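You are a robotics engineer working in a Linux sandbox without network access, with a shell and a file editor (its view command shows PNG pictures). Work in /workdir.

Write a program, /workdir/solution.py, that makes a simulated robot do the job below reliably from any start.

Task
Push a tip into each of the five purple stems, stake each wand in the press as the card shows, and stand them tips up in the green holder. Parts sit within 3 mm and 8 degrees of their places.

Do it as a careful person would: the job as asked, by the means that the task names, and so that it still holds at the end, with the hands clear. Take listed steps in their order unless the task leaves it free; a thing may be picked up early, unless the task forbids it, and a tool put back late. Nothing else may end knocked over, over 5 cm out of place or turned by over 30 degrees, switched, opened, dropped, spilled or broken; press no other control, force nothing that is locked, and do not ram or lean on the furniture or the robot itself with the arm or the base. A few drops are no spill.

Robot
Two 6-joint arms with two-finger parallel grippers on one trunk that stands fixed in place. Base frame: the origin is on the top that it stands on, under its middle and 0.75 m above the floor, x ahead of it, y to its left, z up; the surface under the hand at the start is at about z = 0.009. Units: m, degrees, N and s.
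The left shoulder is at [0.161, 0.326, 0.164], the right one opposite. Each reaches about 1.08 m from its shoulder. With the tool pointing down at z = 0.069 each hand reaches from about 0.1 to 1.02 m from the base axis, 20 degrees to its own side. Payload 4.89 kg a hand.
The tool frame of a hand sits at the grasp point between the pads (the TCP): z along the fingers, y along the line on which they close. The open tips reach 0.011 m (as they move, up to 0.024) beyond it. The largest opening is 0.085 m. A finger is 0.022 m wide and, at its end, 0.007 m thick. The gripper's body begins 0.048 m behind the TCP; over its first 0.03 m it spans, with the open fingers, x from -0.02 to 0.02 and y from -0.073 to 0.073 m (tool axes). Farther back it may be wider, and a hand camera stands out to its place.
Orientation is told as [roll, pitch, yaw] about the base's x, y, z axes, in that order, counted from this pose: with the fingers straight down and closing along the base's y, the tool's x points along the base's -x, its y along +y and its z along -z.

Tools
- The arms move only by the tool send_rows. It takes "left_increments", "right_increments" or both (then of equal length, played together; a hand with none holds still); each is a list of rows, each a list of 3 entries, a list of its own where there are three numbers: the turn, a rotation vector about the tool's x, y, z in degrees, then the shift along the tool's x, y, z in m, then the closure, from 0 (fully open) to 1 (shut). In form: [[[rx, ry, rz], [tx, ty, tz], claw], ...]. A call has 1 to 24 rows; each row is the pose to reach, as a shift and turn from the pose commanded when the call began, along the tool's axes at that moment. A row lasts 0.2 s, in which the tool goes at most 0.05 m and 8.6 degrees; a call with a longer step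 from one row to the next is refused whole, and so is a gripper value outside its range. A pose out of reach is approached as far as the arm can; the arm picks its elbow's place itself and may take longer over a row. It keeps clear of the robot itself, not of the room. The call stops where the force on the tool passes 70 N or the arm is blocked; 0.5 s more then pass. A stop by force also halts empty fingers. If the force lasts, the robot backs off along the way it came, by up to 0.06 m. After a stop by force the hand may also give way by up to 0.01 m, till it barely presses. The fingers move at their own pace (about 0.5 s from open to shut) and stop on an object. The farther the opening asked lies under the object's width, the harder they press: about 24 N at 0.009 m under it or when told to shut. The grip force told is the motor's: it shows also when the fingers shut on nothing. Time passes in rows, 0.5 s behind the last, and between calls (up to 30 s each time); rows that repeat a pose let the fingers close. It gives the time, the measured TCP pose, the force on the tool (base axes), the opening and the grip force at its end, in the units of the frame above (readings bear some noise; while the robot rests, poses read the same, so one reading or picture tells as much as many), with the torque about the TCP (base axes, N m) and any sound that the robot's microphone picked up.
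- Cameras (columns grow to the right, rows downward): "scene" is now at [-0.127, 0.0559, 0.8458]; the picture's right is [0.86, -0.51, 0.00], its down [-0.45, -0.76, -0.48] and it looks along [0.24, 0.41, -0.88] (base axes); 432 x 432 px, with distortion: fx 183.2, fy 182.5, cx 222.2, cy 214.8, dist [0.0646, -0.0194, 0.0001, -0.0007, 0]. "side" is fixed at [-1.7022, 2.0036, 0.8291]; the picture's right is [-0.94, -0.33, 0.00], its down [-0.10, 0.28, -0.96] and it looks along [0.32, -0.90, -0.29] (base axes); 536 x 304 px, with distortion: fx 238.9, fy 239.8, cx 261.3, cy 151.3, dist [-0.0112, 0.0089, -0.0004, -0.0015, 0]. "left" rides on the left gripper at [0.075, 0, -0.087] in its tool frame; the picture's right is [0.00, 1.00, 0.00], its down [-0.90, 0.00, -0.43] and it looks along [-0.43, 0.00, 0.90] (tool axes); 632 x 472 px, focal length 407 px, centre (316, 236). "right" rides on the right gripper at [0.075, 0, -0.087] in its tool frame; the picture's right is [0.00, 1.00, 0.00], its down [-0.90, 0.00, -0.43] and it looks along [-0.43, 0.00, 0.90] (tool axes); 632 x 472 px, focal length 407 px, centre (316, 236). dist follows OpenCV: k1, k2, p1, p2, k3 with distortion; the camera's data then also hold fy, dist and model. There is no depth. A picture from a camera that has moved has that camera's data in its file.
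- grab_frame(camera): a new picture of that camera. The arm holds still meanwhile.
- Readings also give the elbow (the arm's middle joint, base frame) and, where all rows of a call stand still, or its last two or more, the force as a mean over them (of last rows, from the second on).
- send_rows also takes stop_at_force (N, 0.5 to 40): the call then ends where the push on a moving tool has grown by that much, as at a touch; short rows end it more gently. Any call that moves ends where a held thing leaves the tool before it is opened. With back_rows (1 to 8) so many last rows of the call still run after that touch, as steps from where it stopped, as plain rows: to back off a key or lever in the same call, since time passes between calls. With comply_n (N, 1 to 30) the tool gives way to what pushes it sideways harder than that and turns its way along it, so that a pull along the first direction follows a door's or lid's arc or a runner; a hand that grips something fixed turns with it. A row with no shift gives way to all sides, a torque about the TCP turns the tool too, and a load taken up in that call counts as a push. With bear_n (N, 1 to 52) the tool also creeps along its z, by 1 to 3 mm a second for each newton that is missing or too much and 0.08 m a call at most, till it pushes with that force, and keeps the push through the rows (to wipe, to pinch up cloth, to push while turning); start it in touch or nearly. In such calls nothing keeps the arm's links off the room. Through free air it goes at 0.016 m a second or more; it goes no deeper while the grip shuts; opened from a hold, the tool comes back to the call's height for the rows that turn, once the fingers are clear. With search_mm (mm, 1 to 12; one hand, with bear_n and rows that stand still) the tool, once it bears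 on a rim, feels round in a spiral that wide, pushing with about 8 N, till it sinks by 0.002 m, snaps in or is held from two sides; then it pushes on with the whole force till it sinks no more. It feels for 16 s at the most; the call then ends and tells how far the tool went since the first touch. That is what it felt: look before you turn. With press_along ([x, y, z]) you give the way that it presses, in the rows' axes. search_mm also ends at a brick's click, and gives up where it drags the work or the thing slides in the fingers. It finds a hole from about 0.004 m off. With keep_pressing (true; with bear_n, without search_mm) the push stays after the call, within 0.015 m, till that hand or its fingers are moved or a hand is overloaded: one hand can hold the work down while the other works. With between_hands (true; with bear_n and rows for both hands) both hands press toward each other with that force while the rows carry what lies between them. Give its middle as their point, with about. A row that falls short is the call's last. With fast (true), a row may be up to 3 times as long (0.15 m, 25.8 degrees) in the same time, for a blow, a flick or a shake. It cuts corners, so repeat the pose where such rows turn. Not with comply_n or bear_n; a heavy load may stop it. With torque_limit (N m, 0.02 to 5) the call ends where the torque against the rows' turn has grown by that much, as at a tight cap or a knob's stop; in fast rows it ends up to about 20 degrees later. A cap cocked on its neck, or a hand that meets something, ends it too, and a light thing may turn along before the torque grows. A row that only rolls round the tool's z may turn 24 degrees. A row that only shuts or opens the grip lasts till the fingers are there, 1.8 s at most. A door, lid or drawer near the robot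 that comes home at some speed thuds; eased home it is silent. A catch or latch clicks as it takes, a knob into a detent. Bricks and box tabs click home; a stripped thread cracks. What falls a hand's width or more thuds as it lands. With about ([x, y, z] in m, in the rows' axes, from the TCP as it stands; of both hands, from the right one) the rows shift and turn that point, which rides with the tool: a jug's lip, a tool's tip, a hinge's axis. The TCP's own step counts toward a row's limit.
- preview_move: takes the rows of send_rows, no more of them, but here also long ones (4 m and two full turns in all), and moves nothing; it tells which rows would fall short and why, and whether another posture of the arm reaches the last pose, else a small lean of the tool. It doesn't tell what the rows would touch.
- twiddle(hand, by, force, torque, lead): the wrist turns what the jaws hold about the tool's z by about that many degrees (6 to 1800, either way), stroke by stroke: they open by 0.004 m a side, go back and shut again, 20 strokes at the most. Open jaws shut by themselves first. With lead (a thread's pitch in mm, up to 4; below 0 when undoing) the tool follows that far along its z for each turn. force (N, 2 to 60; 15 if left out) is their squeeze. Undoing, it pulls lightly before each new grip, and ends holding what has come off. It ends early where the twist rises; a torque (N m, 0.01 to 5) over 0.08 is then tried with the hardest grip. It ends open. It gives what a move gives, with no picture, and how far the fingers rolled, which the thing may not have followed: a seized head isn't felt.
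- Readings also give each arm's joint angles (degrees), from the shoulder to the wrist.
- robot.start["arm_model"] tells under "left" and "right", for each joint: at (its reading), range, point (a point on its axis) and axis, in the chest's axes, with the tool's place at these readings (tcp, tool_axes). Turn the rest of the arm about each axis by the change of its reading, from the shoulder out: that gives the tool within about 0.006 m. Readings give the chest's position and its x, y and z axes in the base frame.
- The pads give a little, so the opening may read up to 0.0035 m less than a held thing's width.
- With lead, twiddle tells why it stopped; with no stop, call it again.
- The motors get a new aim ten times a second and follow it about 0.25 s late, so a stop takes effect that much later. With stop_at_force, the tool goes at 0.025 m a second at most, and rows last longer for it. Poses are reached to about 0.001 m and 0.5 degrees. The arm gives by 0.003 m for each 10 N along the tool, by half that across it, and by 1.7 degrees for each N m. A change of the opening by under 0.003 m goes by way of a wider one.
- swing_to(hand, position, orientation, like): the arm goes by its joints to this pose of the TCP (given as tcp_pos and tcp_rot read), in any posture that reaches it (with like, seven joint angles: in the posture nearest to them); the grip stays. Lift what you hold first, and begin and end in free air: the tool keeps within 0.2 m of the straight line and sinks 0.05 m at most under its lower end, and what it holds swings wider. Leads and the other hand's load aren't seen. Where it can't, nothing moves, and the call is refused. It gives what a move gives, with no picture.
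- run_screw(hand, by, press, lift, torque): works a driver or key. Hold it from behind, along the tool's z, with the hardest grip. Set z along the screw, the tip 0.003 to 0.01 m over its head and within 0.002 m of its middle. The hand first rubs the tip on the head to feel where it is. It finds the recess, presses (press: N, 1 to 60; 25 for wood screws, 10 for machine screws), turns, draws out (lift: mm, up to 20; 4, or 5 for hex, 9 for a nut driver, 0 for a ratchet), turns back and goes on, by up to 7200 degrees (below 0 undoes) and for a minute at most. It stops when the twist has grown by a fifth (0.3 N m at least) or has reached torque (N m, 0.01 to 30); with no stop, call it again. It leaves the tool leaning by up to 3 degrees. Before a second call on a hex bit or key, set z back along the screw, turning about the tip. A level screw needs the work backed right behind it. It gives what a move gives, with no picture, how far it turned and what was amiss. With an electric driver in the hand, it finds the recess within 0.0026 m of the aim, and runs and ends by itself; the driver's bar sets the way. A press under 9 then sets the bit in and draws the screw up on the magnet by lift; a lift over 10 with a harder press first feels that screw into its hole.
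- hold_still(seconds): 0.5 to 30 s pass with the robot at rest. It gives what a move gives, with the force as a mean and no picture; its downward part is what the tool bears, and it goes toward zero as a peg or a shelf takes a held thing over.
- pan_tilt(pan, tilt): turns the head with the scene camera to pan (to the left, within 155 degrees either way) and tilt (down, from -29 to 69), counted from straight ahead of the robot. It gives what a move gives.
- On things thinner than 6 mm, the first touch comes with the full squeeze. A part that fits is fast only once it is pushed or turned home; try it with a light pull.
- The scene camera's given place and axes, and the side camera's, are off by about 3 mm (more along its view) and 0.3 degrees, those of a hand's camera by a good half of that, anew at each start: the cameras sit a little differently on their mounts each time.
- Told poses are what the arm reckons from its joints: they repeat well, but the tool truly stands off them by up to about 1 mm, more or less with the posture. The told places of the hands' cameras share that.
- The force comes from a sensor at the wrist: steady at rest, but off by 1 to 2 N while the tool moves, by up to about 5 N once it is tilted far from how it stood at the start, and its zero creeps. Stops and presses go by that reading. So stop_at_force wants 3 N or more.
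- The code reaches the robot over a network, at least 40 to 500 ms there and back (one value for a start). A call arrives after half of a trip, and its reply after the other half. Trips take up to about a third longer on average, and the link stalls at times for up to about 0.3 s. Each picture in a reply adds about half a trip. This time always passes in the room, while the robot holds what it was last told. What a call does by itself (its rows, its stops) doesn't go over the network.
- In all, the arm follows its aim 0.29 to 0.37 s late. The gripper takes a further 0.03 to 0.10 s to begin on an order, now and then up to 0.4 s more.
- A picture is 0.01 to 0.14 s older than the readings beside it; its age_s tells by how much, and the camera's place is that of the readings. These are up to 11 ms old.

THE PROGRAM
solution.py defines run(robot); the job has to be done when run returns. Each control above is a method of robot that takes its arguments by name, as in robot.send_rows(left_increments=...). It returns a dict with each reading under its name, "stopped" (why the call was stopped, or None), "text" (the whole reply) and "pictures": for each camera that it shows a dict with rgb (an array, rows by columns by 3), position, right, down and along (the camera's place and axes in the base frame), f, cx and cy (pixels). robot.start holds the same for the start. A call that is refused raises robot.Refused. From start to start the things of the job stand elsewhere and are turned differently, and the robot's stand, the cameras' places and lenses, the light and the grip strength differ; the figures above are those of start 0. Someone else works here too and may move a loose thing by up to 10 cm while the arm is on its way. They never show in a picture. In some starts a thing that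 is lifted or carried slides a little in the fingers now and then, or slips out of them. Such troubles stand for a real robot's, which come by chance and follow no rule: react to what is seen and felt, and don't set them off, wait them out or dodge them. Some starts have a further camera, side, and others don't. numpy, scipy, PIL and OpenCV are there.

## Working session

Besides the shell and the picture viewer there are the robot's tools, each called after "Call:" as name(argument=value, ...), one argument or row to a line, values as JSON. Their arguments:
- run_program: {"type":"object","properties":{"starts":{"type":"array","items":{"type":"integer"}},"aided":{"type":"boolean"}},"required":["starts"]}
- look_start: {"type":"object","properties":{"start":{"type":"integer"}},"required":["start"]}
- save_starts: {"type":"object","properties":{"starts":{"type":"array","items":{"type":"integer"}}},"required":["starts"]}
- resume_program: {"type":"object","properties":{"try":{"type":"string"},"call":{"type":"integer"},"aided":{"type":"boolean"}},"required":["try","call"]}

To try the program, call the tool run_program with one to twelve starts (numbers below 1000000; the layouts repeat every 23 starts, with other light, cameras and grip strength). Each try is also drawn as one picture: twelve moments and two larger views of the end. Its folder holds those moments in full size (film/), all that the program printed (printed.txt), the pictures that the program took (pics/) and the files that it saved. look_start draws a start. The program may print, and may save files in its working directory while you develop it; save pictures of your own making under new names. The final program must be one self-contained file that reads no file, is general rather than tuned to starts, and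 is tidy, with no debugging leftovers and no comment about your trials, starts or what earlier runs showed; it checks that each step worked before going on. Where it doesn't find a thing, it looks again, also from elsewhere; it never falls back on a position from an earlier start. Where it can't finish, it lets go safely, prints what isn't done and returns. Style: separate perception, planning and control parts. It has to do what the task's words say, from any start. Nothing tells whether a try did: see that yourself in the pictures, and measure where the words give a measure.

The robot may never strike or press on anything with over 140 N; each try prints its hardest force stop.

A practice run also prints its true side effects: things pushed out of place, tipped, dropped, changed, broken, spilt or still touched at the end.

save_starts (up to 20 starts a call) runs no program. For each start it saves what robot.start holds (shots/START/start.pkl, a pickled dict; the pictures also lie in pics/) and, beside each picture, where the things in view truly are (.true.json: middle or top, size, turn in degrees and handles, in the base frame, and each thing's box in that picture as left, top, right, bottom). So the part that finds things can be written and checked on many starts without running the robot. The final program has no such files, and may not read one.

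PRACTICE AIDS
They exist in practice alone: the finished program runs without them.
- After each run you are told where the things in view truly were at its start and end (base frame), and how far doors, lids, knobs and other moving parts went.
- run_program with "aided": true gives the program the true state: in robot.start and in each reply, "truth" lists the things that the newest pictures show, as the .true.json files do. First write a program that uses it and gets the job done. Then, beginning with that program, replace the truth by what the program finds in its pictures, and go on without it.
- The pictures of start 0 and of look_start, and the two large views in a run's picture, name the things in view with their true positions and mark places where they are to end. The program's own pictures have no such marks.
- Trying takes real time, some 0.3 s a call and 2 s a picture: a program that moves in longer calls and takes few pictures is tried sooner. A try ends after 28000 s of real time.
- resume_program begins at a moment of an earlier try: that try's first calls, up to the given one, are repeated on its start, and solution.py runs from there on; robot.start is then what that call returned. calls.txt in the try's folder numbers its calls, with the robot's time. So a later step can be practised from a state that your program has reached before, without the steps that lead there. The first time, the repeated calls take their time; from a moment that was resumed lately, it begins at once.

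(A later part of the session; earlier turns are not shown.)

```bash
cd /workdir && cat src/30_kin.py src/31_grips.py
```

```text
# ======================================================================
# Planning
# ======================================================================

HOVER = 0.045  # how far above a part the hand stops to look at it


class ArmModel:
    """Kinematics of one arm, elbow up and wrist down. Joint angles are in radians."""

    LOW = np.radians([-165, -85, 12, -55, 18, -172])
    HIGH = np.radians([165, 95, 157.5, 262, 162, 172])

    def __init__(self, model, chest):
        point = np.array(model["point"]) + chest
        tcp = np.array(model["tcp"]) + chest
        hinge = np.array(model["axis"][1])

        def in_plane(v):
            return norm(v - (v @ hinge) * hinge)

        self.base = point[0]
        self.guard = 0.024  # the room that the robot keeps between the hand and the arm's foot
        self.shoulder_offset = abs((point[1] - point[0]) @ hinge)
        self.wrist_offset = abs((point[5] - point[0]) @ hinge)
        self.upper = in_plane(point[3] - point[1])
        self.fore = in_plane(point[4] - point[3])
        self.wrist = abs((tcp - point[5]) @ np.array(model["axis"][5]))
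        self.tool = abs((tcp - point[5]) @ np.array(model["axis"][6]))

    def _chain(self, q):
        out = np.array([np.cos(q[0]), np.sin(q[0]), 0.0])
        left = np.array([-out[1], out[0], 0.0])
        elbow = self.base + self.upper * (np.sin(q[1]) * out + np.cos(q[1]) * Z)
        wrist = elbow + self.fore * (np.sin(q[1] + q[2]) * out + np.cos(q[1] + q[2]) * Z)
        dip = q[1] + q[2] - q[3]
        link = np.cos(dip) * out - np.sin(dip) * Z
        centre = wrist - self.wrist_offset * left + self.wrist * link
        z = -np.sin(q[4]) * (np.sin(dip) * out + np.cos(dip) * Z) - np.cos(q[4]) * left
        x = np.sin(q[5]) * np.cross(z, link) - np.cos(q[5]) * link
        return left, elbow, wrist, centre, Pose(centre + self.tool * z, np.c_[x, np.cross(z, x), z])

    def pose(self, q):
        return self._chain(q)[-1]

    def joints(self, pose):
        """The joint angles that give the pose, or None."""
        z = pose.R[:, 2]
        centre = pose.p - self.tool * z - self.base
        radius = norm(centre[:2])
        if radius < self.wrist_offset + 0.02:
            return None
        pan = np.arctan2(centre[1], centre[0]) + np.arcsin(self.wrist_offset / radius)
        out = np.array([np.cos(pan), np.sin(pan), 0.0])
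        dip = (np.arctan2(-z @ out, -z[2]) + np.pi) % (2 * np.pi) - np.pi
        link = np.cos(dip) * out - np.sin(dip) * Z
        far, high = (centre - self.wrist * link) @ out, centre[2] - self.wrist * link[2]
        cosine = (far ** 2 + high ** 2 - self.upper ** 2 - self.fore ** 2) / (2 * self.upper * self.fore)
        if abs(cosine) > 1:
            return None
        elbow = np.arccos(cosine)
        lift = np.arctan2(far, high) - np.arctan2(self.fore * np.sin(elbow), self.upper + self.fore * cosine)
        bend = np.arccos(np.clip(z[0] * out[1] - z[1] * out[0], -1, 1))
        roll = np.arctan2(-pose.R[:, 1] @ link, -pose.R[:, 0] @ link)
        q = np.array([pan, lift, elbow, lift + elbow - dip, bend, roll])
        return q if np.all((q > self.LOW) & (q < self.HIGH)) else None

    def links(self, q):
        """Capsules (start, end, radius) from the arm's foot to its flange."""
        left, elbow, wrist, centre, pose = self._chain(q)
        side = -self.shoulder_offset * left
        bend = wrist - self.wrist_offset * left
        return [(self.base * [1, 1, 0], self.base - 0.09 * Z, 0.074),
                (self.base, self.base + 1.03 * side, 0.062),
                (self.base + side, elbow + side, 0.050),
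                (elbow + 1.1 * side, elbow, 0.058),
                (elbow, wrist, 0.042),
                (wrist + 0.01 * left, bend, 0.045),
                (bend + 0.2 * (bend - centre), centre, 0.045),
                (centre - 0.02 * pose.R[:, 2], centre + 0.07 * pose.R[:, 2], 0.043)]


def finger_points(gap):
    """Points over both fingers, in the tool's frame."""
    end, inner = finger_reach(gap), gap / 2
    depths = np.r_[np.arange(0, 0.02, 0.0025), np.linspace(0.02, PAD_LEN, 5)]
    one = np.r_[lattice(np.linspace(-PAD_HALF, PAD_HALF, 7), [inner, inner + PAD_THICK], end - depths),
                lattice(np.linspace(-0.007, 0.007, 4), [inner + 0.013], end - 0.006 - depths)]
    return np.r_[one, one * [1, -1, 1]]


def body_spheres(gap):
    """Spheres (x, y, z, radius) over the finger linkage, the body and the camera, in the tool's frame."""
    end, inner = finger_reach(gap), gap / 2
    knuckle = (0.056 + 0.11 * gap, -0.067 - 0.28 * gap)
    outer_link = np.linspace((inner + 0.025, end - 0.050), knuckle, 7)
    inner_link = np.linspace((inner + 0.008, end - 0.044), (0.013, -0.077), 7)
    spheres = []
    for link in (outer_link, inner_link):
        for k, (y, z) in enumerate(link):
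            half = 0.008 if k < 2 else 0.013
            spheres += [(x, side * y, z, 0.009) for x in (-half, 0, half) for side in (-1, 1)]
    spheres += [(0, y, -0.068, 0.022) for y in (-0.018, 0, 0.018)]
    spheres += [(0.022 * heading(a)[0], 0.022 * heading(a)[1], -0.112, 0.019) for a in range(0, 360, 45)]
    spheres += [(0, 0, z, 0.040) for z in (-0.13, -0.15)]
    spheres += [(-0.046, y, z, 0.016) for y in (-0.008, 0.008) for z in (-0.092, -0.113)]
    spheres += [(0.082, y, -0.099, 0.021) for y in (-0.012, 0.012)] + [(0.052, 0, -0.113, 0.014)]
    return np.array(spheres)


def capsule_spheres(capsules):
    return np.concatenate([np.c_[np.linspace(a, b, n), np.full(n, r)]
                           for a, b, r in capsules for n in [2 + int(norm(b - a) / r)]])


class Capsules:
    def __init__(self, capsules):
        self.starts, self.ends, self.radii = (np.array(part, float) for part in zip(*capsules))

    def distance(self, points):
        middle = points.mean(0)
        rough = segment_distance(middle[None], self.starts, self.ends)[0] - self.radii
        near = rough <= max(norm(points - middle).max() + 0.05, rough.min())
        return (segment_distance(points, self.starts[near], self.ends[near]) - self.radii[near]).min(1)


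def part_capsules(rod, length):
    """Capsules round a tip, a stem or a wand, told apart by their length."""
    if length == TIP_LEN:
        return [(rod.at(HEAD_R), rod.at(length - HEAD_R), HEAD_R)]
    return [(rod.at(0.005), rod.at(CAP_LEN - 0.005), CAP_R + 0.001), (rod.at(CAP_LEN), rod.at(length - 0.002), SHAFT_R)]


class Obstacles:
    """The station, the card, the loose parts and the rest of the robot, as a distance field."""

    def __init__(self, station, card, capsules=()):
        self.station = station
        boxes = PRESS_BOXES + ROOM_BOXES + MIRRORED_BOXES
        boxes = boxes + [(a, b, -d, -c, e, f) for a, b, c, d, e, f in MIRRORED_BOXES]
        for y in RACK_Y.values():
            boxes.append((*RACK_X, y - RACK_HALF, y + RACK_HALF, 0, RACK_TOP))
            boxes.append((RACK_X[0] - 0.024, RACK_X[1] + 0.024, y - 0.012, y + 0.012, 0, 0.002))
            boxes.append((RACK_X[0] - 0.018, RACK_X[1] + 0.018, y - 0.005, y + 0.005, 0, 0.005))
        self.boxes = np.array(boxes, float)
        tubes = [(station.apply(np.multiply(a, side)), station.apply(np.multiply(b, side)), radius)
                 for radius, points in MIRRORED_TUBES for a, b in zip(points, points[1:])
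                 for side in ([1, 1, 1], [1, -1, 1])]
        self.capsules = Capsules(tubes + list(capsules))
        self.card_face = card * Pose(np.zeros(3), turn(Y, angle_between(Z, (CARD_RISE[0], 0, CARD_RISE[1]))))
        self.card_box = np.array([[-0.002, 0.06, -CARD_HALF - 0.005, CARD_HALF + 0.005, 0, norm(CARD_RISE) + 0.004]])

    def distance(self, points):
        local = self.station.local(points)
        middle = local.mean(0)
        rough = box_distance(middle[None], self.boxes)[0]
        near = rough <= max(norm(local - middle).max() + 0.05, rough.min())
        return np.minimum.reduce([box_distance(local, self.boxes[near]).min(1), self.capsules.distance(points),
                                  box_distance(self.card_face.local(points), self.card_box)[:, 0]])


class Planner:
    """Judges poses and finds ways for one arm among given obstacles."""

    BODY_MARGIN, ARM_MARGIN = 0.003, 0.012

    def __init__(self, arm, obstacles, gap, load=()):
        self.arm, self.obstacles = arm, obstacles
        self.fingers, self.body = finger_points(gap), body_spheres(gap)
        self.load = capsule_spheres(load) if load else None

    def rooms(self, pose):
        """The least room round the fingers, and round the rest of hand and arm; below zero where it can't be."""
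        q = self.arm.joints(pose)
        if q is None:
            return -1.0, -1.0
        body, radii = pose.apply(self.body[:, :3]), self.body[:, 3]
        room = (self.obstacles.distance(body) - radii).min() - self.BODY_MARGIN
        if room < -0.004:
            return room, room
        fingers, links = pose.apply(self.fingers), self.arm.links(q)
        limb = capsule_spheres(links[3:])
        return self.obstacles.distance(fingers).min(), min(
            room,
            (self.obstacles.distance(limb[:, :3]) - limb[:, 3]).min() - self.ARM_MARGIN,
            (Capsules(links[3:5]).distance(body) - radii).min() - self.ARM_MARGIN,
            (Capsules(links[:3]).distance(body) - radii).min() - self.arm.guard,
            Capsules(links[:2]).distance(fingers[::7]).min() - self.arm.guard)

    def load_room(self, pose):
        if self.load is None:
            return np.inf
        return (self.obstacles.distance(pose.apply(self.load[:, :3])) - self.load[:, 3]).min()

    def clearance(self, pose):
        return min(*self.rooms(pose), self.load_room(pose))

    def strain(self, pose):
        """Zero in a comfortable posture, about one for each joint at its limit."""
        q = self.arm.joints(pose)
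        slack = np.degrees(np.minimum(q - self.arm.LOW, self.arm.HIGH - q))
        return float((np.clip(1 - slack / [20, 15, 8, 15, 25, 12], 0, 1) ** 2).sum())

    def cost(self, pose, rise):
        """How awkward it is to come down to the pose from so far above it; infinite where that can't be done."""
        rooms, strain = np.full(2, np.inf), 0.0
        for share in (0, 1, 0.25, 0.6):
            stop = raised(pose, share * rise)
            rooms = np.minimum(rooms, self.rooms(stop))
            if rooms.min() < 0.001:
                return np.inf
            strain = max(strain, self.strain(stop))
        return 1.5 * (np.clip(1 - rooms / (0.005, 0.008), 0, 1) ** 2).sum() + strain

    def travel(self, start, goal):
        """The cost of the joints' way between two poses."""
        q0, q1 = self.arm.joints(start), self.arm.joints(goal)
        return 0.0 if q0 is None else 0.1 * norm(q1 - q0)

    def lookouts(self, target, bearing, tilt, distance):
        """Free poses from which the camera sees the target from about this bearing and tilt, the nearest first."""
        changes = lattice(range(-45, 46, 15), (0, -10, 10, -20), (0, 0.04, 0.08))
        for swing, lean, back in changes[np.argsort(np.abs(changes) @ (1, 1.6, 450), kind="stable")]:
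            pose = camera_pose(target, bearing + swing, tilt + lean, distance + back)
            if self.clearance(pose) > 0.012 and self.strain(pose) < 0.5:
                yield pose

    def _free(self, poses, margin):
        """Whether the arm gets along the poses smoothly and with this much room."""
        if any(self.clearance(poses[k]) < margin for k in sorted(range(len(poses)), key=lambda k: k % 8)):
            return False
        joints = [self.arm.joints(pose) for pose in poses]
        return all(q is not None for q in joints) and np.degrees(np.abs(np.diff(joints, axis=0))).max() < 12

    def _swing(self, start, goal, margin):
        """Free poses from start to goal, turned as the joints would turn them, in a line or in an arc; or None."""
        q0, q1 = self.arm.joints(start), self.arm.joints(goal)
        shares = np.linspace(0, 1, 2 + int(max(norm(goal.p - start.p) / 0.008, np.degrees(np.abs(q1 - q0)).max() / 2.5)))
        arc = [self.arm.pose(q0 + share * (q1 - q0)) for share in shares]
        line = [Pose(start.p + share * (goal.p - start.p), pose.R) for share, pose in zip(shares, arc)]
        arc = [Pose(np.r_[a.p[:2], max(a.p[2], b.p[2])], a.R) for a, b in zip(arc, line)]
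        return next((poses for poses in (line, arc) if self._free(poses, margin)), None)

    def _retreats(self, pose, margin):
        """Straight legs from the pose to where there is more room, the roomiest first."""
        ways = [Z, -pose.R[:, 2]] + [unit(heading(angle) + rise * Z) for angle in range(0, 360, 45) for rise in (0.2, 1.5)]
        ends = sorted((pose.shifted(far * way) for way in ways for far in (0.03, 0.08)), key=self.clearance, reverse=True)
        legs = (straight_line(pose, end) for end in ends if self.clearance(end) > 0.004)
        return list(itertools.islice((leg for leg in legs if self._free(leg, margin)), 4))

    def _detour(self, outs, ins):
        """Legs out along one retreat and in along another, by way of poses picked by chance; or None."""
        chance = np.random.default_rng(0)
        trees = [[leg] for leg in outs], [[leg] for leg in ins]
        q0, q1 = (self.arm.joints(legs[0][-1]) for legs in (outs, ins))
        for tried in range(400):
            via = self.arm.pose(q0 + chance.random() * (q1 - q0) + chance.normal(0, 0.15 + tried / 1000, 6))
            if self.clearance(via) < 0.012:
                continue
            ways = []
            for tree in trees:
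                for legs in sorted(tree, key=lambda legs: self.travel(legs[-1][-1], via))[:2]:
                    swing = self._swing(legs[-1][-1], via, 0.004)
                    if swing:
                        tree.append(legs + [swing])
                        ways.append(tree[-1])
                        break
            if len(ways) == 2:
                return ways[0] + [leg[::-1] for leg in ways[1][::-1]]
        return None

    def way(self, start, goal):
        """Legs of poses from start to goal: up, across and down, no higher than needed. None if there is no way."""
        low, top = sorted((start.p[2], goal.p[2]))
        levels = [low] + [top + rise for rise in (0, 0.02, 0.04, 0.07, 0.10, 0.14, 0.19, 0.25)]
        tightest = {start: min(self.clearance(start) - 0.001, 0.0), goal: -0.001}

        @functools.lru_cache(None)
        def rising(pose, level, margin):
            leg = straight_line(pose, raised(pose, max(level - pose.p[2], 0)))
            return leg if self.clearance(leg[-1]) >= margin and self._free(leg, tightest[pose]) else None

        for margin, level in itertools.product((0.009, 0.004), levels):
            up, down = rising(start, level, margin), rising(goal, level, margin)
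            swing = up and down and self._swing(up[-1], down[-1], margin)
            if swing:
                return [up, swing, down[::-1]]
        outs, ins = (self._retreats(pose, tightest[pose]) for pose in (start, goal))
        return self._detour(outs, ins) if outs and ins else None


def raised(pose, rise):
    """The pose so far above this one that a part between the fingers stays between them."""
    return pose.shifted(rise * unit(Z - pose.R[2, 1] * pose.R[:, 1]))


def carried(pose, rod, goal, hinge=None):
    """Where the pose gets to if it goes along with the rod to the goal, turned only about the hinge if there is one."""
    twist = np.cross(rod.axis, goal.axis)
    twist = twist if hinge is None else (twist @ hinge) * hinge
    axes = turn(twist, np.degrees(np.arctan2(norm(twist), rod.axis @ goal.axis)))
    return Pose(goal.foot + axes @ (pose.p - rod.foot), axes @ pose.R)


def probes(radius):
    """Level offsets at which to try a hole: none at first, then two rings."""
    return [np.zeros(3)] + [size * radius * heading(angle + 30 * size) for size in (1, 2) for angle in range(0, 360, 60)]


def camera_pose(target, bearing, tilt, distance):
    """The tool's pose when its camera faces the target from this bearing, so far tilted from the vertical."""
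    cos, sin = heading(tilt)[:2]
    along, right = -sin * heading(bearing) - cos * Z, np.cross(heading(bearing), Z)
    axes = np.c_[right, np.cross(along, right), along] @ CAMERA_MOUNT.R.T
    return Pose(target - distance * along - axes @ CAMERA_MOUNT.p, axes)


def grip_axes(axis, closing, slant):
    """Tool axes for a grip on a rod. At slant 0 the fingers come end on over its top; above 0 the camera is
    on the side of its top, below 0 on the side of its foot."""
    side = np.cross(axis, closing)
    cos, sin = heading(slant)[:2]
    return np.c_[cos * side + sin * axis, closing, sin * side - cos * axis]


def finger_end_pose(point, axes, gap):
    """The pose that puts the middle between the finger ends at the point."""
    return Pose(point - finger_reach(gap) * axes[:, 2], axes)


@dataclass(frozen=True)
class Grip:
    """How the fingers hold a rod: their slant, and how far along and beyond its axis the middle of their ends is."""
    slant: float
    along: float
    beyond: float
    width: float
    opening: float
    cost: float
    rolls: tuple = (0, -12, 12)

    def pose(self, rod, closing):
        point = rod.at(self.along) + np.sign(self.slant) * self.beyond * np.cross(rod.axis, closing)
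        return finger_end_pose(point, grip_axes(rod.axis, closing, self.slant), self.width)

    def poses(self, rod, rolls=None):
        """The grip from all round an upright rod, or from above a lying one."""
        angles = range(0, 360, 15) if rod.lean < 30 else [side + roll for side in (0, 180) for roll in rolls or self.rolls]
        poses = [self.pose(rod, turn(rod.axis, angle) @ across(rod.axis)[0]) for angle in angles]
        return [pose for pose in poses if pose.R[2, 2] < 0.01]

    @property
    def bare(self):
        """How much of the rod's foot the fingers leave free."""
        return self.along - PAD_HALF * abs(heading(self.slant)[1])


def shaft_grips(rod):
    """Grips on the shaft with which a stem or a wand can be stood in a hole."""
    slants, best = ((0, 15, 30, 45, 60), 0) if rod.lean < 30 else ((15, 25, 35, 45, 55, 65, 75), rod.lean / 2)
    return [Grip(side * slant, 0.036, min(0.004 * heading(slant)[1], 0.0065 - PAD_HALF * heading(slant)[0])
                 if rod.lean > 60 else 0.002 * heading(slant)[1], 2 * SHAFT_R, opening,
                 abs(slant - best) / 50 + 0.2 * (side > 0 and slant > 20) + cost)
            for slant in slants for side in ((1, -1) if slant else (1,)) for opening, cost in ((0.021, 0), (0.013, 0.6))]


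def cap_grips(slants):
    """Grips on the cap that keep the fingers off the trigger while the wand lies in the press."""
    grips = []
    for slant in slants:
        cos, sin = heading(slant)[:2]
        start, corner = (0.0138, 0.0182) if slant >= 60 else (0.0145, 0.007 / cos)
        ahead = corner - PAD_HALF
        grips.append(Grip(slant, start + ahead * sin, ahead * cos, 2 * CAP_R, 0.028, abs(slant - 60) / 60))
    return grips


def loose_grips(rod):
    """Any grip with which a stem or a wand can be taken out of a tight spot."""
    return [Grip(side * slant, along, (depth - PAD_HALF * abs(heading(slant)[0])) * (rod.lean > 30), width, width + 0.007,
                 abs(slant - 90) / 50 + cost, (0, -12, 12, -24, 24, -36, 36))
            for slant in (90, 75, 105, 60, 120, 45, 130, 140, 150, 180, 30, 15, 1) for side in (1, -1)
            for along, depth, width, cost in ((CAP_LEN / 2, 0.006, 2 * CAP_R, 0), (CAP_LEN / 2, 0.0025, 2 * CAP_R, 0.5),
                                              (0.036, 0.005, 2 * SHAFT_R, 0.2), (0.048, 0.002, 2 * SHAFT_R, 0.6))]


def tip_grips(rod):
    """Grips on a tip's head that leave its shank free."""
    if rod.lean < 30:
        return [Grip(slant, 0.015, 0.002 * abs(heading(slant)[1]), 2 * HEAD_R, 0.018, abs(slant) / 40 + 0.2 * (slant < 0))
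                for slant in (0, 15, -15, 30, -30, 45)]
    return [Grip(side * slant, 0.014 + 0.008 * heading(slant)[0], 0.0015 - PAD_HALF * heading(slant)[0], 2 * HEAD_R, 0.016,
                 (85 - slant) / 30 + 0.2 * (side < 0)) for slant in (85, 75, 65, 55, 45) for side in (1, -1)]


@dataclass(frozen=True, eq=False)
class Transfer:
    """How a part is moved: the grip, the tool's poses at both ends, and where the part is let go."""
    grip: Grip
    pick: Pose
    place: Pose
    target: Rod
    cost: float


def plan_transfer(arm, obstacles, start, rod, grips, targets):
    """The easiest transfer of the rod to one of the targets, or None. targets(grip) gives pairs of rod and cost."""
    best = Transfer(None, None, None, None, np.inf)
    for grip in sorted(grips, key=lambda grip: grip.cost):
        if grip.cost + 0.3 >= best.cost:
            break
        planner = Planner(arm, obstacles, grip.opening)
        picks = [(cost + grip.cost + 0.5 * planner.travel(start, pose), pose)
                 for pose in grip.poses(rod) for cost in [planner.cost(pose, HOVER)] if cost < best.cost]
        least = min((cost for cost, _ in picks), default=np.inf)
        for target, extra in targets(grip) if least < best.cost else ():
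            for place in grip.poses(target, grip.rolls[:3]) if least + extra < best.cost else ():
                cost = extra + planner.cost(place, HOVER)
                for pick_cost, pick in picks if least + cost < best.cost else ():
                    total = cost + pick_cost + planner.travel(pick, place)
                    if total < best.cost:
                        best = Transfer(grip, pick, place, target, total)
    return best if best.grip else None


@dataclass(eq=False)
class Part:
    rod: Rod
    length: float
    staked: bool = False
    lost: bool = False
    setbacks: int = 0


def reclaim(parts, rods):
    """Puts the lost ones of the parts at the nearest of the rods. Gives the rods that are left over."""
    lost = [part for part in parts if part.lost]
    distances = np.reshape([norm(rod.foot - part.rod.foot) for part in lost for rod in rods], (len(lost), len(rods)))
    rows, columns = linear_sum_assignment(distances)
    for row, column in zip(rows, columns):
        lost[row].rod, lost[row].lost = rods[column], False
    return [rod for column, rod in enumerate(rods) if column not in columns]


class World:
    """What is known of the station and the parts."""

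    def __init__(self, arm, station, body):
        self.arm, self.body = arm, body
        self.station, self.card = station, station * Pose(np.r_[CARD_FOOT, 0] - 0.04 * X, np.eye(3))
        self.stems, self.tips = [], []

    def all_known(self):
        return len(self.stems) == WANDS and not any(part.lost for part in self.stems + self.tips)

    def rack(self, colour):
        return self.station * Pose(RACK_Y[colour] * Y, np.eye(3))

    def holes(self, colour):
        """Where parts stand in the rack."""
        floor = RACK_TOP - SHANK_LEN if colour == "black" else HOLE_FLOOR
        return [Rod(self.rack(colour).apply((x, 0, floor)), Z) for x in HOLE_X]

    def groove(self):
        """Where a wand lies in the press."""
        return Rod(np.array([STOP_X - WAND_LEN, GROOVE_Y, GROOVE_Z]), X).moved(self.station)

    def stands_in(self, part, colour):
        return not part.lost and part.rod.lean < 6 and any(
            norm(part.rod.foot - hole.foot) < 0.003 for hole in self.holes(colour))

    def in_press(self, part):
        groove = self.groove()
        return norm(part.rod.foot - groove.foot) < 0.012 and angle_between(part.rod.axis, groove.axis) < 12

    def capsules(self, *without):
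        return [capsule for part in self.stems + self.tips if part not in without and not part.lost
                for capsule in part_capsules(part.rod, part.length)]

    def obstacles(self, *without):
        return Obstacles(self.station, self.card, self.body + self.capsules(*without))

    def free_holes(self, colour, without=None):
        others = Capsules(self.body + self.capsules(without))
        return [hole for hole in self.holes(colour) if others.distance(hole.at([0.012, 0.025])).min() > CAP_R + 0.002]

    def plan(self, start, part, grips, targets):
        return plan_transfer(self.arm, self.obstacles(part), start, part.rod, grips, targets)

    def plan_standing(self, start, part, holes):
        """A transfer that stands the stem or wand in one of the holes, rather an early one."""
        def targets(grip):
            short = max(RACK_TOP - HOLE_FLOOR + 0.0015 - grip.bare, 0.0015)
            return [(Rod(hole.at(short), Z), 0.25 * k) for k, hole in enumerate(holes)]

        grips = cap_grips((60, 55, 50, 45, 40)) if self.in_press(part) else shaft_grips(part.rod)
        return self.plan(start, part, grips, targets)

    def plan_laying(self, start, part):
        """A transfer that lays the wand in the groove, a little short of the stop and above the trigger."""
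        groove = self.groove()
        target = Rod(groove.at(-0.003) + 0.0015 * Z, groove.axis)
        return self.plan(start, part, cap_grips((60, 65)), lambda grip: [(target, 0)])

    def plan_tipping(self, start, tip, stem):
        target = Rod(stem.rod.at(STEM_LEN - SHANK_LEN), Z)
        return self.plan(start, tip, tip_grips(tip.rod), lambda grip: [(target, 0)])

    def clear_spots(self, part):
        """Places on the bench where the part can lie with room round it, the roomiest first."""
        obstacles, spots = self.obstacles(part), []
        places = self.station.apply(lattice(np.arange(-0.16, 0.23, 0.03), np.arange(-0.24, BENCH_EDGE - 0.03, 0.02), [0.024]))
        places = places[(obstacles.distance(places) > 0.022) & (norm((places - self.arm.base)[:, :2]) > 0.18)]
        for place, angle in itertools.product(places, range(0, 360, 30)):
            rod = Rod(place * (1, 1, 0) + (CAP_R + 0.001) * Z - 0.015 * heading(angle), heading(angle))
            if obstacles.distance(rod.at(np.linspace(0, part.length, 5)) + 0.014 * Z).min() > 0.022:
                room = obstacles.distance(rod.at([-0.03, 0.03, 0.09]) + 0.07 * Z).min()
                spots.append((room - 0.05 * norm(place - self.rack("yellow").p), rod))
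        return [rod for _, rod in sorted(spots, key=lambda spot: -spot[0])]

    def plan_freeing(self, start, part, holes):
        """A transfer that lays the part where it can be taken up for one of the holes."""
        obstacles, spots = self.obstacles(part), self.clear_spots(part)

        @functools.lru_cache(None)
        def onward(spot):
            grips = [grip for grip in shaft_grips(spot) if grip.cost < 0.25]
            transfer = plan_transfer(self.arm, obstacles, start, spot, grips, lambda grip: [(hole, 0) for hole in holes])
            return transfer.cost if transfer else np.inf

        def targets(grip):
            planner = Planner(self.arm, obstacles, grip.opening)
            reached = (spot for spot in spots if any(planner.cost(pose, HOVER) < 1 for pose in grip.poses(spot, [0])))
            return itertools.islice(((spot, onward(spot)) for spot in itertools.islice(reached, 60) if onward(spot) < 2), 3)

        return self.plan(start, part, loose_grips(part.rod), targets)

    def reserved_grip(self, start, part, loose):
        """Of the grips that would get the stem if the other loose ones were gone, the best: the grip and its pose."""
        obstacles = self.obstacles(*loose)
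        for grips in (shaft_grips(part.rod), loose_grips(part.rod)):
            transfer = plan_transfer(self.arm, obstacles, start, part.rod, grips, lambda grip: [(part.rod, 0)])
            if transfer:
                return transfer
        return None

    def harmless_holes(self, part, reserved):
        """The free yellow holes in which the stem would be least in the way of the reserved grips."""
        def harm(hole):
            obstacles = Obstacles(self.station, self.card, part_capsules(hole, STEM_LEN))
            return sum(Planner(self.arm, obstacles, transfer.grip.opening).cost(transfer.pick, HOVER) == np.inf
                       for other, transfer in reserved.items() if transfer and other is not part)

        harms = {hole: harm(hole) for hole in self.free_holes("yellow", part)}
        return [hole for hole in harms if harms[hole] == min(harms.values())]

    def plan_racking(self, start, loose):
        """Which of the loose stems to move next, and how. Those in tight spots go first, while there is most room."""
        reserved = {part: self.reserved_grip(start, part, loose) for part in loose}
        order = sorted(filter(reserved.get, loose), key=lambda part: -reserved[part].cost - part.rod.lean / 45)
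        for part in order:
            holes = self.harmless_holes(part, reserved)
            transfer = self.plan_standing(start, part, holes)
            if transfer is None and reserved[part].grip not in shaft_grips(part.rod):
                transfer = self.plan_freeing(start, part, holes)
            if transfer and (transfer.target.lean > 45 or transfer.cost < reserved[part].cost + 1.2):
                return part, transfer
        for plan, part in itertools.product((self.plan_standing, self.plan_freeing), order):
            transfer = plan(start, part, self.free_holes("yellow", part))
            if transfer:
                return part, transfer
        return loose[0], None
```

```bash
cd /workdir && cat src/40_hand.py src/41_mover.py
```

```text
# ======================================================================
# Control
# ======================================================================

class Setback(Exception):
    """A step didn't work; the job looks again and goes on from what it sees."""


def spaced(path, step, twist, eased=False):
    """Poses along the path that lie no more than the step and the twist apart."""
    costs = [max(norm(b.p - a.p) / step, norm((a.inverse() * b).rotvec()) / twist, 1e-9) for a, b in zip(path, path[1:])]
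    marks = np.r_[0, np.cumsum(costs)]
    strides = np.ones(int(np.ceil(marks[-1])))
    if eased and marks[-1] > 0.2:
        strides = np.r_[0.4, strides[1:], 0.5, 0.2]
    places = np.interp(np.cumsum(strides) / strides.sum() * marks[-1], marks, range(len(path)))
    return [between(path[k], path[k + 1], place - k) for place in places for k in [min(int(place), len(path) - 2)]]


class Hand:
    """One arm's hand: sends it along poses and keeps its last readings."""

    def __init__(self, robot, side):
        self.robot, self.side, self.reply = robot, side, robot.start
        self.aim = self.pose
        self.closure = float(np.clip(1 - self.gap / FULL_GAP, 0, 1))
        self.heard = ""

    def reading(self, name):
        return np.array(self.reply[f"{self.side}_{name}"], float)

    @property
    def pose(self):
        axes = Rotation.from_euler("xyz", self.reading("tcp_rot"), degrees=True).as_matrix() @ TOOL_DOWN
        return Pose(self.reading("tcp_pos"), axes)

    @property
    def gap(self):
        return float(np.clip(self.reading("finger_gap"), 0, FULL_GAP))

    @property
    def force(self):
        return self.reading("force")

    def send(self, poses, **options):
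        """One row for each pose. Tells why the hand stopped early: "touch", "loss" or "block"; else None."""
        for first in range(0, len(poses), 24):
            start, batch = self.aim, poses[first:first + 24]
            steps = [start.inverse() * pose for pose in batch]
            rows = [[step.rotvec().tolist(), step.p.tolist(), self.closure] for step in steps]
            self.reply = self.robot.send_rows(**{self.side + "_increments": rows}, **options)
            self.heard += " ".join(line for line in self.reply["text"].splitlines() if line.startswith("heard"))
            self.aim, stopped = batch[-1], self.reply["stopped"]
            if stopped and "as was asked" in stopped:
                line = [pose for a, b in zip([start] + batch, batch) for pose in straight_line(a, b, 0.0001)]
                self.aim = line[np.argmin(norm(np.array([pose.p for pose in line]) - self.pose.p))]
                return "touch"
            if stopped or "out of reach" in self.reply["text"] or norm(self.pose.p - self.aim.p) > 0.008:
                log("STOP", stopped, self.force, self.pose.p - self.aim.p, [k for k in self.reply["text"].splitlines() if "reach" in k])  # dev
                self.aim = self.pose
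                return "loss" if "left the tool" in (stopped or "") else "block"
        return None

    def falls_short(self, poses):
        """Whether the robot would keep the hand from one of these poses because of its own body."""
        steps = [self.aim.inverse() * pose for pose in poses]
        rows = [[step.rotvec().tolist(), step.p.tolist(), self.closure] for step in steps]
        return "meet the robot" in self.robot.preview_move(**{self.side + "_increments": rows})["text"]

    def follow(self, legs):
        """Through free air along the legs, easing into and out of each, and to rest."""
        return self.send([pose for leg in legs for pose in spaced(leg, 0.035, 8.0, eased=True)] + [legs[-1][-1]] * 2)

    def move(self, pose, step=0.012, rest=0, **options):
        """Straight to the pose, by no more than the step in a row, with some rows of rest at the end."""
        return self.send(spaced([self.aim, pose], step, 4.0) + [pose] * rest, **options)

    def shift(self, shift, **options):
        return self.move(self.aim.shifted(shift), **options)

    def grip(self, *gaps):
        """Sets the opening to each of the gaps in turn."""
        rows = [[[0, 0, 0], [0, 0, 0], 1 - gap / FULL_GAP] for gap in gaps]
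        self.reply, self.closure = self.robot.send_rows(**{self.side + "_increments": rows}), rows[-1][-1]

    def grasp(self, width):
        """Meets a part of this width slowly, so that it doesn't jump, and then squeezes it."""
        self.grip(width + 0.0031, width - 0.0012, 0, 0)


class Mover:
    """Moves the hand, with what it holds, among the things of the world, and takes its pictures."""

    def __init__(self, hand, world):
        self.hand, self.world = hand, world
        self.mount = CAMERA_MOUNT
        self.part = self.hold = None

    def planner(self, gap=None):
        load = part_capsules(self.hold, self.part.length) if self.part else ()
        return Planner(self.world.arm, self.world.obstacles(self.part), self.hand.gap if gap is None else gap, load)

    def check(self, stop):
        """Passes a touch on, and raises a setback if the part has left the fingers or the arm was blocked."""
        if self.part and (stop == "loss" or self.hand.gap < 0.0015):
            self.forget()
            raise Setback("the part slipped out of the fingers")
        if stop == "block":
            raise Setback("the arm was blocked")
        return stop == "touch"

    def forget(self):
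        self.part.rod, self.part.lost = self.hold.moved(self.hand.pose), True
        self.part = self.hold = None

    def reach(self, goal):
        """Goes to the pose if there is a free way to it."""
        legs = self.planner().way(self.hand.aim, goal)
        if legs:
            self.check(self.hand.follow(legs))
        return bool(legs)

    def go(self, goal):
        if not self.reach(goal):
            raise Setback("there is no free way")

    def move(self, pose, **options):
        return self.check(self.hand.move(pose, **options))

    def rise(self, height, **options):
        return self.move(raised(self.hand.aim, height), **options)

    def open_wide(self):
        """Rises till there is room to open the fingers fully, and opens them."""
        planner = self.planner(FULL_GAP)
        poses = [raised(self.hand.aim, rise) for rise in np.arange(0, 0.16, 0.02)]
        self.go(next((pose for pose in poses if planner.clearance(pose) > 0.01 and pose.p[2] > 0.11), poses[-1]))
        self.hand.grip(FULL_GAP)

    def foot(self):
        """Where the lower end of the held part is."""
        return self.hand.pose.apply(self.hold.foot)

    def line_up(self, pose, tolerance):
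        """Comes down to the pose, always in the same way, till the joints' friction is made up for."""
        goal = pose.apply(self.hold.foot)
        for _ in range(4):
            start = pose.shifted((0.001, 0.001, 0.004))
            rows = spaced([self.hand.aim, start], 0.012, 4.0) + [start] + spaced([start, pose], 0.002, 4.0) + [pose]
            self.check(self.hand.send(rows))
            miss = goal - self.foot()
            log("   line", (miss * 1000).round(2))  # dev
            if norm(miss[:2]) < tolerance:
                break
            pose = pose.shifted(0.85 * miss)

    def look(self):
        picture = self.hand.robot.grab_frame(camera=self.hand.side)["pictures"][self.hand.side]
        view = View(picture, self.hand.pose, self.hand.gap)
        view.camera = view.tool * self.mount
        record(self, picture, view)  # dev
        return view

    def look_at(self, target, bearing, tilt, distance):
        """A list with one view of a point of the station, or an empty one where the arm finds no pose for it."""
        station = self.world.station
        poses = self.planner().lookouts(station.apply(target), bearing + station.rotvec()[2], tilt, distance)
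        return [self.look()] if any(self.reach(pose) for pose in itertools.islice(poses, 5)) else []


class Surveyor:
    """Takes the views from which the station, the camera's mount and the parts are found."""

    # Each look is a point of the station, and the camera's bearing, tilt and distance from it.
    ROUND = [((0.08, 0.30, 0.02), 180, 25, 0.30), ((0.06, 0.29, 0.02), 135, 42, 0.21), ((0.03, 0.30, 0.02), 90, 25, 0.28),
             ((0.03, 0.30, 0.02), 0, 25, 0.27), ((0.05, 0.31, 0.02), -90, 25, 0.27)]
    GREEN = ((0.06, -0.285, 0.02), 90, 25, 0.22)

    def __init__(self, mover):
        self.mover, self.world = mover, mover.world

    def survey(self):
        mover, world = self.mover, self.world
        mover.hand.grip(FULL_GAP)
        green = mover.look_at(*self.GREEN)
        views = [view for look in self.ROUND for view in mover.look_at(*look)]
        world.station = sight_station(green + views) or world.station
        rack = self._calibrate(views, green, world.rack("yellow"), 2.0)
        holder, support = fit_fixture(green, "green", world.rack("green"), (0.006, 0.001, 0.0002, 0.3),
                                      (20, 10, 4, 2)) if green else (None, 0)
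        if support < 0.5:
            raise Setback("the green holder isn't to be seen")
        left = unit((rack.p - holder.p) * (1, 1, 0))
        self._calibrate(views, green, Pose(rack.p * (1, 1, 0), np.c_[np.cross(left, Z), left, Z]), 0.02)
        world.card = find_card(views, world.station) or world.card
        world.tips = [Part(hole, TIP_LEN) for hole in world.holes("black")]
        self.update(views)

    def _calibrate(self, views, others, rack, turn_spread):
        mount, rack, support = calibrate(views, rack, turn_spread) if len(views) > 2 else (None, None, 0)
        if support < 0.6:
            raise Setback("the yellow rack isn't to be seen")
        log("calibrated", rack.p.round(4), round(support, 2), ((CAMERA_MOUNT.inverse() * mount).p * 1000).round(2))  # dev
        self.mover.mount, self.world.station = mount, rack * Pose(-RACK_Y["yellow"] * Y, np.eye(3))
        for view in views + others:
            view.camera = view.tool * mount
        return rack

    def update(self, views):
        """Matches the stems and tips in these views with the known ones."""
        self._update_stems(views)
        self._update_tips(views)

    def _update_stems(self, views):
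        world = self.world
        found = find_stems(views, world.card, any(part.length == WAND_LEN for part in world.stems))
        shadows = [Shadow(view, world.card) for view in views]
        for part in world.stems:
            same = [rod for rod in found if norm(rod.at(CAP_LEN / 2) - part.rod.at(CAP_LEN / 2)) < CAP_R]
            if same and not part.lost:
                found.remove(same[0])
            elif sum(shadow.vote(part.rod) for shadow in shadows) < -1.2:
                part.lost = True
        world.stems += [Part(rod, STEM_LEN) for rod in reclaim(world.stems, found)[:WANDS - len(world.stems)]]

    def _update_tips(self, views):
        world = self.world

        def support(hole, unseen):
            return fit_tip(views, hole, (0.0003,) * 3 + (0.5,) * 3, RACK_TOP + 0.001)[1].support(unseen=unseen)

        for tip in world.tips:
            tip.lost |= world.stands_in(tip, "black") and support(tip.rod, 1) < 0.15
        if any(tip.lost for tip in world.tips):
            reclaim(world.tips, [hole for hole in world.free_holes("black") if support(hole, 0) > 0.6])
        if any(tip.lost for tip in world.tips):
            fixtures = Obstacles(world.station, world.card, world.body)
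            reclaim(world.tips, [rod for rod in find_tips(views, world.body + world.capsules())
                                 if fixtures.distance(rod.at([0.018, TIP_LEN])).min() > 0.0005])

    def search(self):
        """Looks over the bench, beginning where a lost part was last, till all parts are known."""
        world = self.world
        spots = list(lattice((-0.10, 0.04, 0.18), (0.37, 0.23, 0.07, -0.09, -0.25, -0.39), [0.01]))
        last = [world.station.local(part.rod.foot) * (1, 1, 0) + 0.01 * Z for part in world.stems + world.tips if part.lost]
        first = last[0] if last else world.station.local(world.rack("yellow").p)
        for spot in last + sorted(spots, key=lambda spot: norm(spot - first)):
            views = []
            for bearing, tilt in ((0, 15), (70, 30), (-70, 30)):
                if world.all_known():
                    return
                if self.mover.hand.gap < 0.08:
                    self.mover.open_wide()
                views += self.mover.look_at(spot, bearing, tilt, 0.24)
                if len(views) > 1:
                    self.update(views)
```

```bash
cd /workdir && cat src/42_skills.py src/50_job.py
```

```text
class Handler:
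    """Takes parts up and puts them in their places. Each step checks its outcome and raises a setback if it failed."""

    def __init__(self, mover):
        self.mover, self.hand, self.world = mover, mover.hand, mover.world

    def see(self, part, rod):
        """Looks whether the stem is at this rod and notes where exactly. Gives the view."""
        view = self.mover.look()
        found = refit_stem(view, rod, part.length == WAND_LEN)
        part.rod, part.lost = found or rod, found is None
        if part.lost:
            raise Setback("a stem isn't where it should be")
        return view

    def pick(self, part, transfer):
        mover, hand, grip, planned = self.mover, self.hand, transfer.grip, part.rod
        log("pick", planned.foot.round(3), planned.axis.round(2), grip, "->", transfer.target.foot.round(3), round(transfer.cost, 2))  # dev
        if abs(hand.gap - grip.opening) > 0.001:
            hand.grip(grip.opening)
        mover.go(raised(transfer.pick, HOVER))
        if part.length != TIP_LEN:
            self.see(part, planned)
        pose = carried(transfer.pick, planned, part.rod)
        mover.move(raised(pose, 0.03))
        if mover.move(pose, step=0.005, rest=1, stop_at_force=6):
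            mover.rise(HOVER)
            part.lost = True
            raise Setback("the fingers met something on their way down")
        hand.grasp(grip.width)
        log("   gap", hand.gap, ((hand.pose.p - pose.p) * 1000).round(2), hand.reading("grasp_force"))  # dev
        if not -0.002 < hand.gap - grip.width < 0.003:
            hand.grip(grip.opening)
            mover.rise(HOVER)
            part.lost = True
            raise Setback("the fingers didn't get the part")
        hold = part.rod.moved(hand.pose.inverse())
        mover.part, mover.hold = part, Rod(hold.foot * (1, 0, 1), unit(hold.axis * (1, 0, 1)))
        mover.check(hand.send([raised(hand.aim, rise) for rise in (0.002, 0.005, 0.009, 0.014, 0.022, 0.03)]))

    def bring(self, transfer, height):
        """Carries the held stem to so far above its target and sees how it sits in the fingers. Gives the view."""
        mover = self.mover
        mover.go(raised(transfer.place, height))
        view = mover.look()
        hold = fit_held_stem(view, mover.hold)
        if hold is None:
            raise Setback("the stem isn't to be seen between the fingers")
        mover.hold = hold
        return view

    def placing_pose(self, transfer, target):
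        """The pose near the planned one that puts the part on the target, as it now sits in the fingers."""
        pose = carried(transfer.place, self.mover.hold.moved(transfer.place), target, transfer.place.R[:, 1])
        if min(self.mover.planner(transfer.grip.opening).rooms(pose)) < -0.0015:
            raise Setback("the part sits too badly in the fingers")
        return pose

    def release(self, opening):
        self.hand.grip(opening)
        self.mover.forget()
        self.mover.check(self.hand.send(
            [raised(self.hand.aim, rise) for rise in (0.004, 0.012, 0.024, 0.036, HOVER, HOVER, HOVER)]))

    def feel_in(self, pose, height, slack, offsets):
        """Lowers the part from this height to the pose, at one offset after another, till it gets within the slack."""
        mover, goal = self.mover, pose.apply(self.mover.hold.foot)
        for offset in offsets:
            mover.line_up(pose.shifted(height * Z + offset), 0.0006)
            touched = mover.move(self.hand.aim.shifted((goal - mover.foot()) * Z), step=0.001, stop_at_force=4)
            log("   down", touched, ((mover.foot() - goal) * 1000).round(2), self.hand.force)  # dev
            if not touched or mover.foot()[2] < goal[2] + slack:
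                return True
        return False

    def stand(self, part, transfer, colour):
        """Stands the stem or wand in a hole of the rack."""
        mover = self.mover
        hole = min(self.world.holes(colour), key=lambda rod: norm(rod.foot - transfer.target.foot))
        self.pick(part, transfer)
        shift = fixture_shift(self.bring(transfer, 0.022), self.world.station, colour)
        target = Rod(transfer.target.foot + shift, Z)
        pose = self.placing_pose(transfer, target)
        rim = RACK_TOP - target.foot[2]
        if not self.feel_in(pose, rim + 0.002, rim - 0.003, probes(0.0012)):
            raise Setback("the cap doesn't go into the hole")
        self.release(transfer.grip.opening)
        self.see(part, hole)
        if not self.world.stands_in(part, colour):
            part.lost = True
            raise Setback("the cap doesn't sit in the hole")

    def lay_aside(self, part, transfer):
        self.pick(part, transfer)
        self.bring(transfer, 0.025)
        self.mover.move(self.placing_pose(transfer, transfer.target), step=0.003, stop_at_force=4)
        self.release(transfer.grip.opening)
        self.see(part, Rod(transfer.target.foot - 0.001 * Z, transfer.target.axis))

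    def push_tip(self, tip, stem, transfer):
        """Pushes the tip fully home in the stem."""
        mover, hand = self.mover, self.hand
        self.pick(tip, transfer)
        mover.go(raised(transfer.place, 0.022))
        self.see(stem, stem.rod)
        home = Rod(stem.rod.at(STEM_LEN - SHANK_LEN), Z)
        pose = self.placing_pose(transfer, home)
        hand.heard = ""
        for offset in probes(0.0009):
            mover.line_up(pose.shifted((SHANK_LEN + 0.002) * Z + offset), 0.0005)
            mover.look()  # dev
            touched = mover.move(hand.aim.shifted((home.at(0.0025) - mover.foot()) * Z), step=0.0007, stop_at_force=4.5)
            log("   push", touched, ((mover.foot() - home.foot) * 1000).round(2), hand.force, hand.heard)  # dev
            if not touched or mover.foot()[2] < home.foot[2] + 0.004:
                break
        else:
            raise Setback("the tip doesn't go into the stem")
        touched = mover.move(hand.aim.shifted(-0.008 * Z), step=0.0007, stop_at_force=10)
        log("   home", touched, ((mover.foot() - home.foot) * 1000).round(2), hand.force, hand.heard)  # dev
        if "snap" not in hand.heard:
            raise Setback("the tip didn't snap home")
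        self.release(transfer.grip.opening)
        self.world.tips.remove(tip)
        stem.length = WAND_LEN

    def lay_in_press(self, wand, transfer):
        """Lays the wand in the left groove and slides it forward till its tip meets the stop."""
        mover, hand, world = self.mover, self.hand, self.world
        self.pick(wand, transfer)
        shift = fixture_shift(self.bring(transfer, HOVER), world.station, "press")
        target = Rod(transfer.target.foot + shift, transfer.target.axis)
        pose = self.placing_pose(transfer, target)
        sideways = [step * np.cross(Z, target.axis) for step in (0, -0.0008, 0.0008, -0.0016, 0.0016)]
        if not self.feel_in(pose, 0.009, 0.0015, sideways):
            raise Setback("the wand doesn't go into the groove")
        ahead = (world.groove().foot + shift - mover.foot()) @ target.axis + 0.0012
        touched = mover.move(hand.aim.shifted(ahead * target.axis), step=0.0005, rest=1, stop_at_force=6)
        log("   stop", touched, ((mover.foot() - target.at(0.003)) * 1000).round(2), hand.force)  # dev
        self.release(transfer.grip.opening)

    def at_stop(self, wand):
        """Looks whether the wand lies in the groove with its tip at the stop."""
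        groove = self.world.groove()
        view = self.see(wand, groove)
        foot = wand.rod.foot - fixture_shift(view, self.world.station, "press")
        log("   at stop", ((foot - groove.foot) * 1000).round(2), round(angle_between(wand.rod.axis, groove.axis), 1))  # dev
        return -0.001 < (foot - groove.foot) @ groove.axis < 0.0025 and angle_between(wand.rod.axis, groove.axis) < 5

    def strike(self, wand):
        """Presses the free half of the trigger, once."""
        mover, hand = self.mover, self.hand
        axes = hand.aim.R
        spot = self.world.station.apply((np.mean(TRIGGER_X), TRIGGER_Y[0] + 0.009, TRIGGER_TOP))
        pose = finger_end_pose(spot - PAD_HALF * axes[:, 0], axes, 0)
        hand.grip(0)
        mover.go(raised(pose, 0.006))
        hand.heard = ""
        touched = mover.move(raised(pose, -0.006), step=0.0007, stop_at_force=6)
        log("   strike", touched, ((hand.pose.p - pose.p) * 1000).round(2), hand.force, hand.heard)  # dev
        mover.look()  # dev
        wand.staked = "click" in hand.heard
        mover.check(hand.send([raised(pose, rise) for rise in (-0.002, -0.001, 0, 0.002, 0.01, 0.025, HOVER)]))
        if not wand.staked:
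            raise Setback("the trigger didn't click")

    def put_down(self):
        """Sets whatever is held down gently, on a clear spot if one can be reached."""
        mover, hand = self.mover, self.hand
        mover.rise(0.03)
        lowest = min(mover.hold.moved(hand.aim).at(np.array([0, mover.part.length])), key=lambda point: point[2])
        for spot in self.world.clear_spots(mover.part)[:200:5]:
            if mover.reach(hand.aim.shifted(spot.at(0.015) + 0.02 * Z - lowest)):
                break
        mover.move(hand.aim.shifted(-0.06 * Z), step=0.002, stop_at_force=4)
        self.release(hand.gap + 0.012)


# ======================================================================
# The job
# ======================================================================

class Job:
    PATIENCE = 4

    def __init__(self, robot):
        self.robot = robot
        self.hand, self.spare = Hand(robot, "left"), Hand(robot, "right")
        self.world = self.mover = self.surveyor = self.handler = None

    def park_spare_hand(self):
        """Takes the right hand out of the way. Gives capsules round that arm and the trunk."""
        start, spare = self.robot.start, self.spare
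        base = np.array(start["arm_model"]["right"]["point"][0]) + start["chest position"]
        up = Pose(np.r_[spare.aim.p[:2], 0.40], spare.aim.R)
        spare.follow([[spare.aim, up], [up, Pose(np.r_[base[:2] + (0.32, -0.10), 0.40], up.R)]])
        head, tcp = np.array(start["pictures"]["scene"]["position"]), spare.pose.p
        return [(np.zeros(3), 0.2 * Z, 0.06), (-0.06 * X, head * (1, 0, 1), 0.07), (base * (1, 1, 0), base, 0.07),
                (base, base + 0.16 * unit(np.cross(Z, tcp - base)), 0.09), (tcp, tcp + 0.25 * Z, 0.1),
                (spare.reading("elbow"), tcp + 0.25 * Z, 0.1)]

    def find_station(self):
        station = sight_station([View(self.robot.grab_frame(camera="scene")["pictures"]["scene"])])
        for pan in (45, 0, 80, -40):
            if station is None:
                self.robot.pan_tilt(pan=pan, tilt=58)
                station = sight_station([View(self.robot.grab_frame(camera=name)["pictures"][name])
                                         for name in ("scene", "left")])
        if station is None:
            raise Setback("the press and its racks aren't to be seen")
        return station

    def prepare(self):
        start = self.robot.start
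        body = self.park_spare_hand()
        self.world = World(ArmModel(start["arm_model"]["left"], np.array(start["chest position"])), self.find_station(), body)
        self.mover = Mover(self.hand, self.world)
        self.surveyor, self.handler = Surveyor(self.mover), Handler(self.mover)
        self.surveyor.survey()
        self.surveyor.search()

    def attempt(self, part, step, *details):
        """Does one step for the part. After a setback it frees the hand and looks where things are now."""
        try:
            step(part, *details)
        except Setback as setback:
            print(f"Setback: {setback}.")
            part.setbacks += 1
            self.recover()

    def recover(self):
        with contextlib.suppress(Setback):
            if self.mover.part:
                self.handler.put_down()
        with contextlib.suppress(Setback):
            self.surveyor.search()

    def waiting(self, condition):
        return [part for part in self.world.stems if not part.lost and part.setbacks < self.PATIENCE and condition(part)]

    def carry_out(self, part, transfer, colour):
        if transfer is None:
            raise Setback("no grip reaches a stem")
        if transfer.target.lean > 45:
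            self.handler.lay_aside(part, transfer)
        else:
            self.handler.stand(part, transfer, colour)

    def stand(self, part, colour, holes):
        start = self.hand.aim
        self.carry_out(part, self.world.plan_standing(start, part, holes) or self.world.plan_freeing(start, part, holes), colour)

    def fit_tip(self, stem):
        tips = [tip for tip in self.world.tips if not tip.lost]
        for tip in sorted(tips, key=lambda tip: norm(tip.rod.foot - stem.rod.foot)):
            transfer = self.world.plan_tipping(self.hand.aim, tip, stem)
            if transfer:
                return self.handler.push_tip(tip, stem, transfer)
        raise Setback("no tip is within reach")

    def advance_wand(self, wand):
        """Takes a wand one step on: into the press and through its stroke, or into the green holder."""
        world, handler = self.world, self.handler
        if wand.staked:
            return self.stand(wand, "green", world.free_holes("green", wand))
        if any(world.in_press(part) for part in world.stems if part is not wand and not part.lost):
            raise Setback("another wand lies in the press")
        transfer = world.plan_laying(self.hand.aim, wand)
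        if transfer is None:
            return self.stand(wand, "yellow", world.free_holes("yellow")[::-1])
        handler.lay_in_press(wand, transfer)
        if not handler.at_stop(wand):
            raise Setback("the wand doesn't lie at the stop")
        handler.strike(wand)

    def work(self):
        world = self.world
        for _ in range(80):
            loose = self.waiting(lambda part: part.length == STEM_LEN and not world.stands_in(part, "yellow"))
            bare = self.waiting(lambda part: part.length == STEM_LEN)
            wands = self.waiting(lambda part: not (part.staked and world.stands_in(part, "green")))
            if loose:
                part, transfer = world.plan_racking(self.hand.aim, loose)
                self.attempt(part, self.carry_out, transfer, "yellow")
            elif bare:
                self.attempt(min(bare, key=lambda part: norm(part.rod.foot - world.arm.base)), self.fit_tip)
            elif wands:
                self.attempt(max(wands, key=lambda part: (part.staked, world.in_press(part),
                                                          norm(part.rod.foot - world.arm.base))), self.advance_wand)
            else:
                break

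    def inspect(self):
        self.mover.open_wide()
        self.surveyor.update([view for bearing in (60, 120)
                              for view in self.mover.look_at((0.06, RACK_Y["green"], 0.04), bearing, 35, 0.26)])

    def report(self):
        stems = self.world.stems if self.world else []
        done = sum(part.staked and self.world.stands_in(part, "green") for part in stems)
        if done == WANDS:
            print("All five wands are staked and stand in the green holder.")
        else:
            tipped, staked = sum(part.length == WAND_LEN for part in stems), sum(part.staked for part in stems)
            print(f"Not done: of five stems, {WANDS - tipped} lack a tip, {WANDS - staked} aren't staked "
                  f"and {WANDS - done} don't stand in the green holder.")


def run(robot):
    job = Job(robot)
    try:
        job.prepare()
        job.work()
        job.inspect()
    except (Setback, robot.Refused) as trouble:
        print(f"Stopping: {trouble}.")
    job.report()
```

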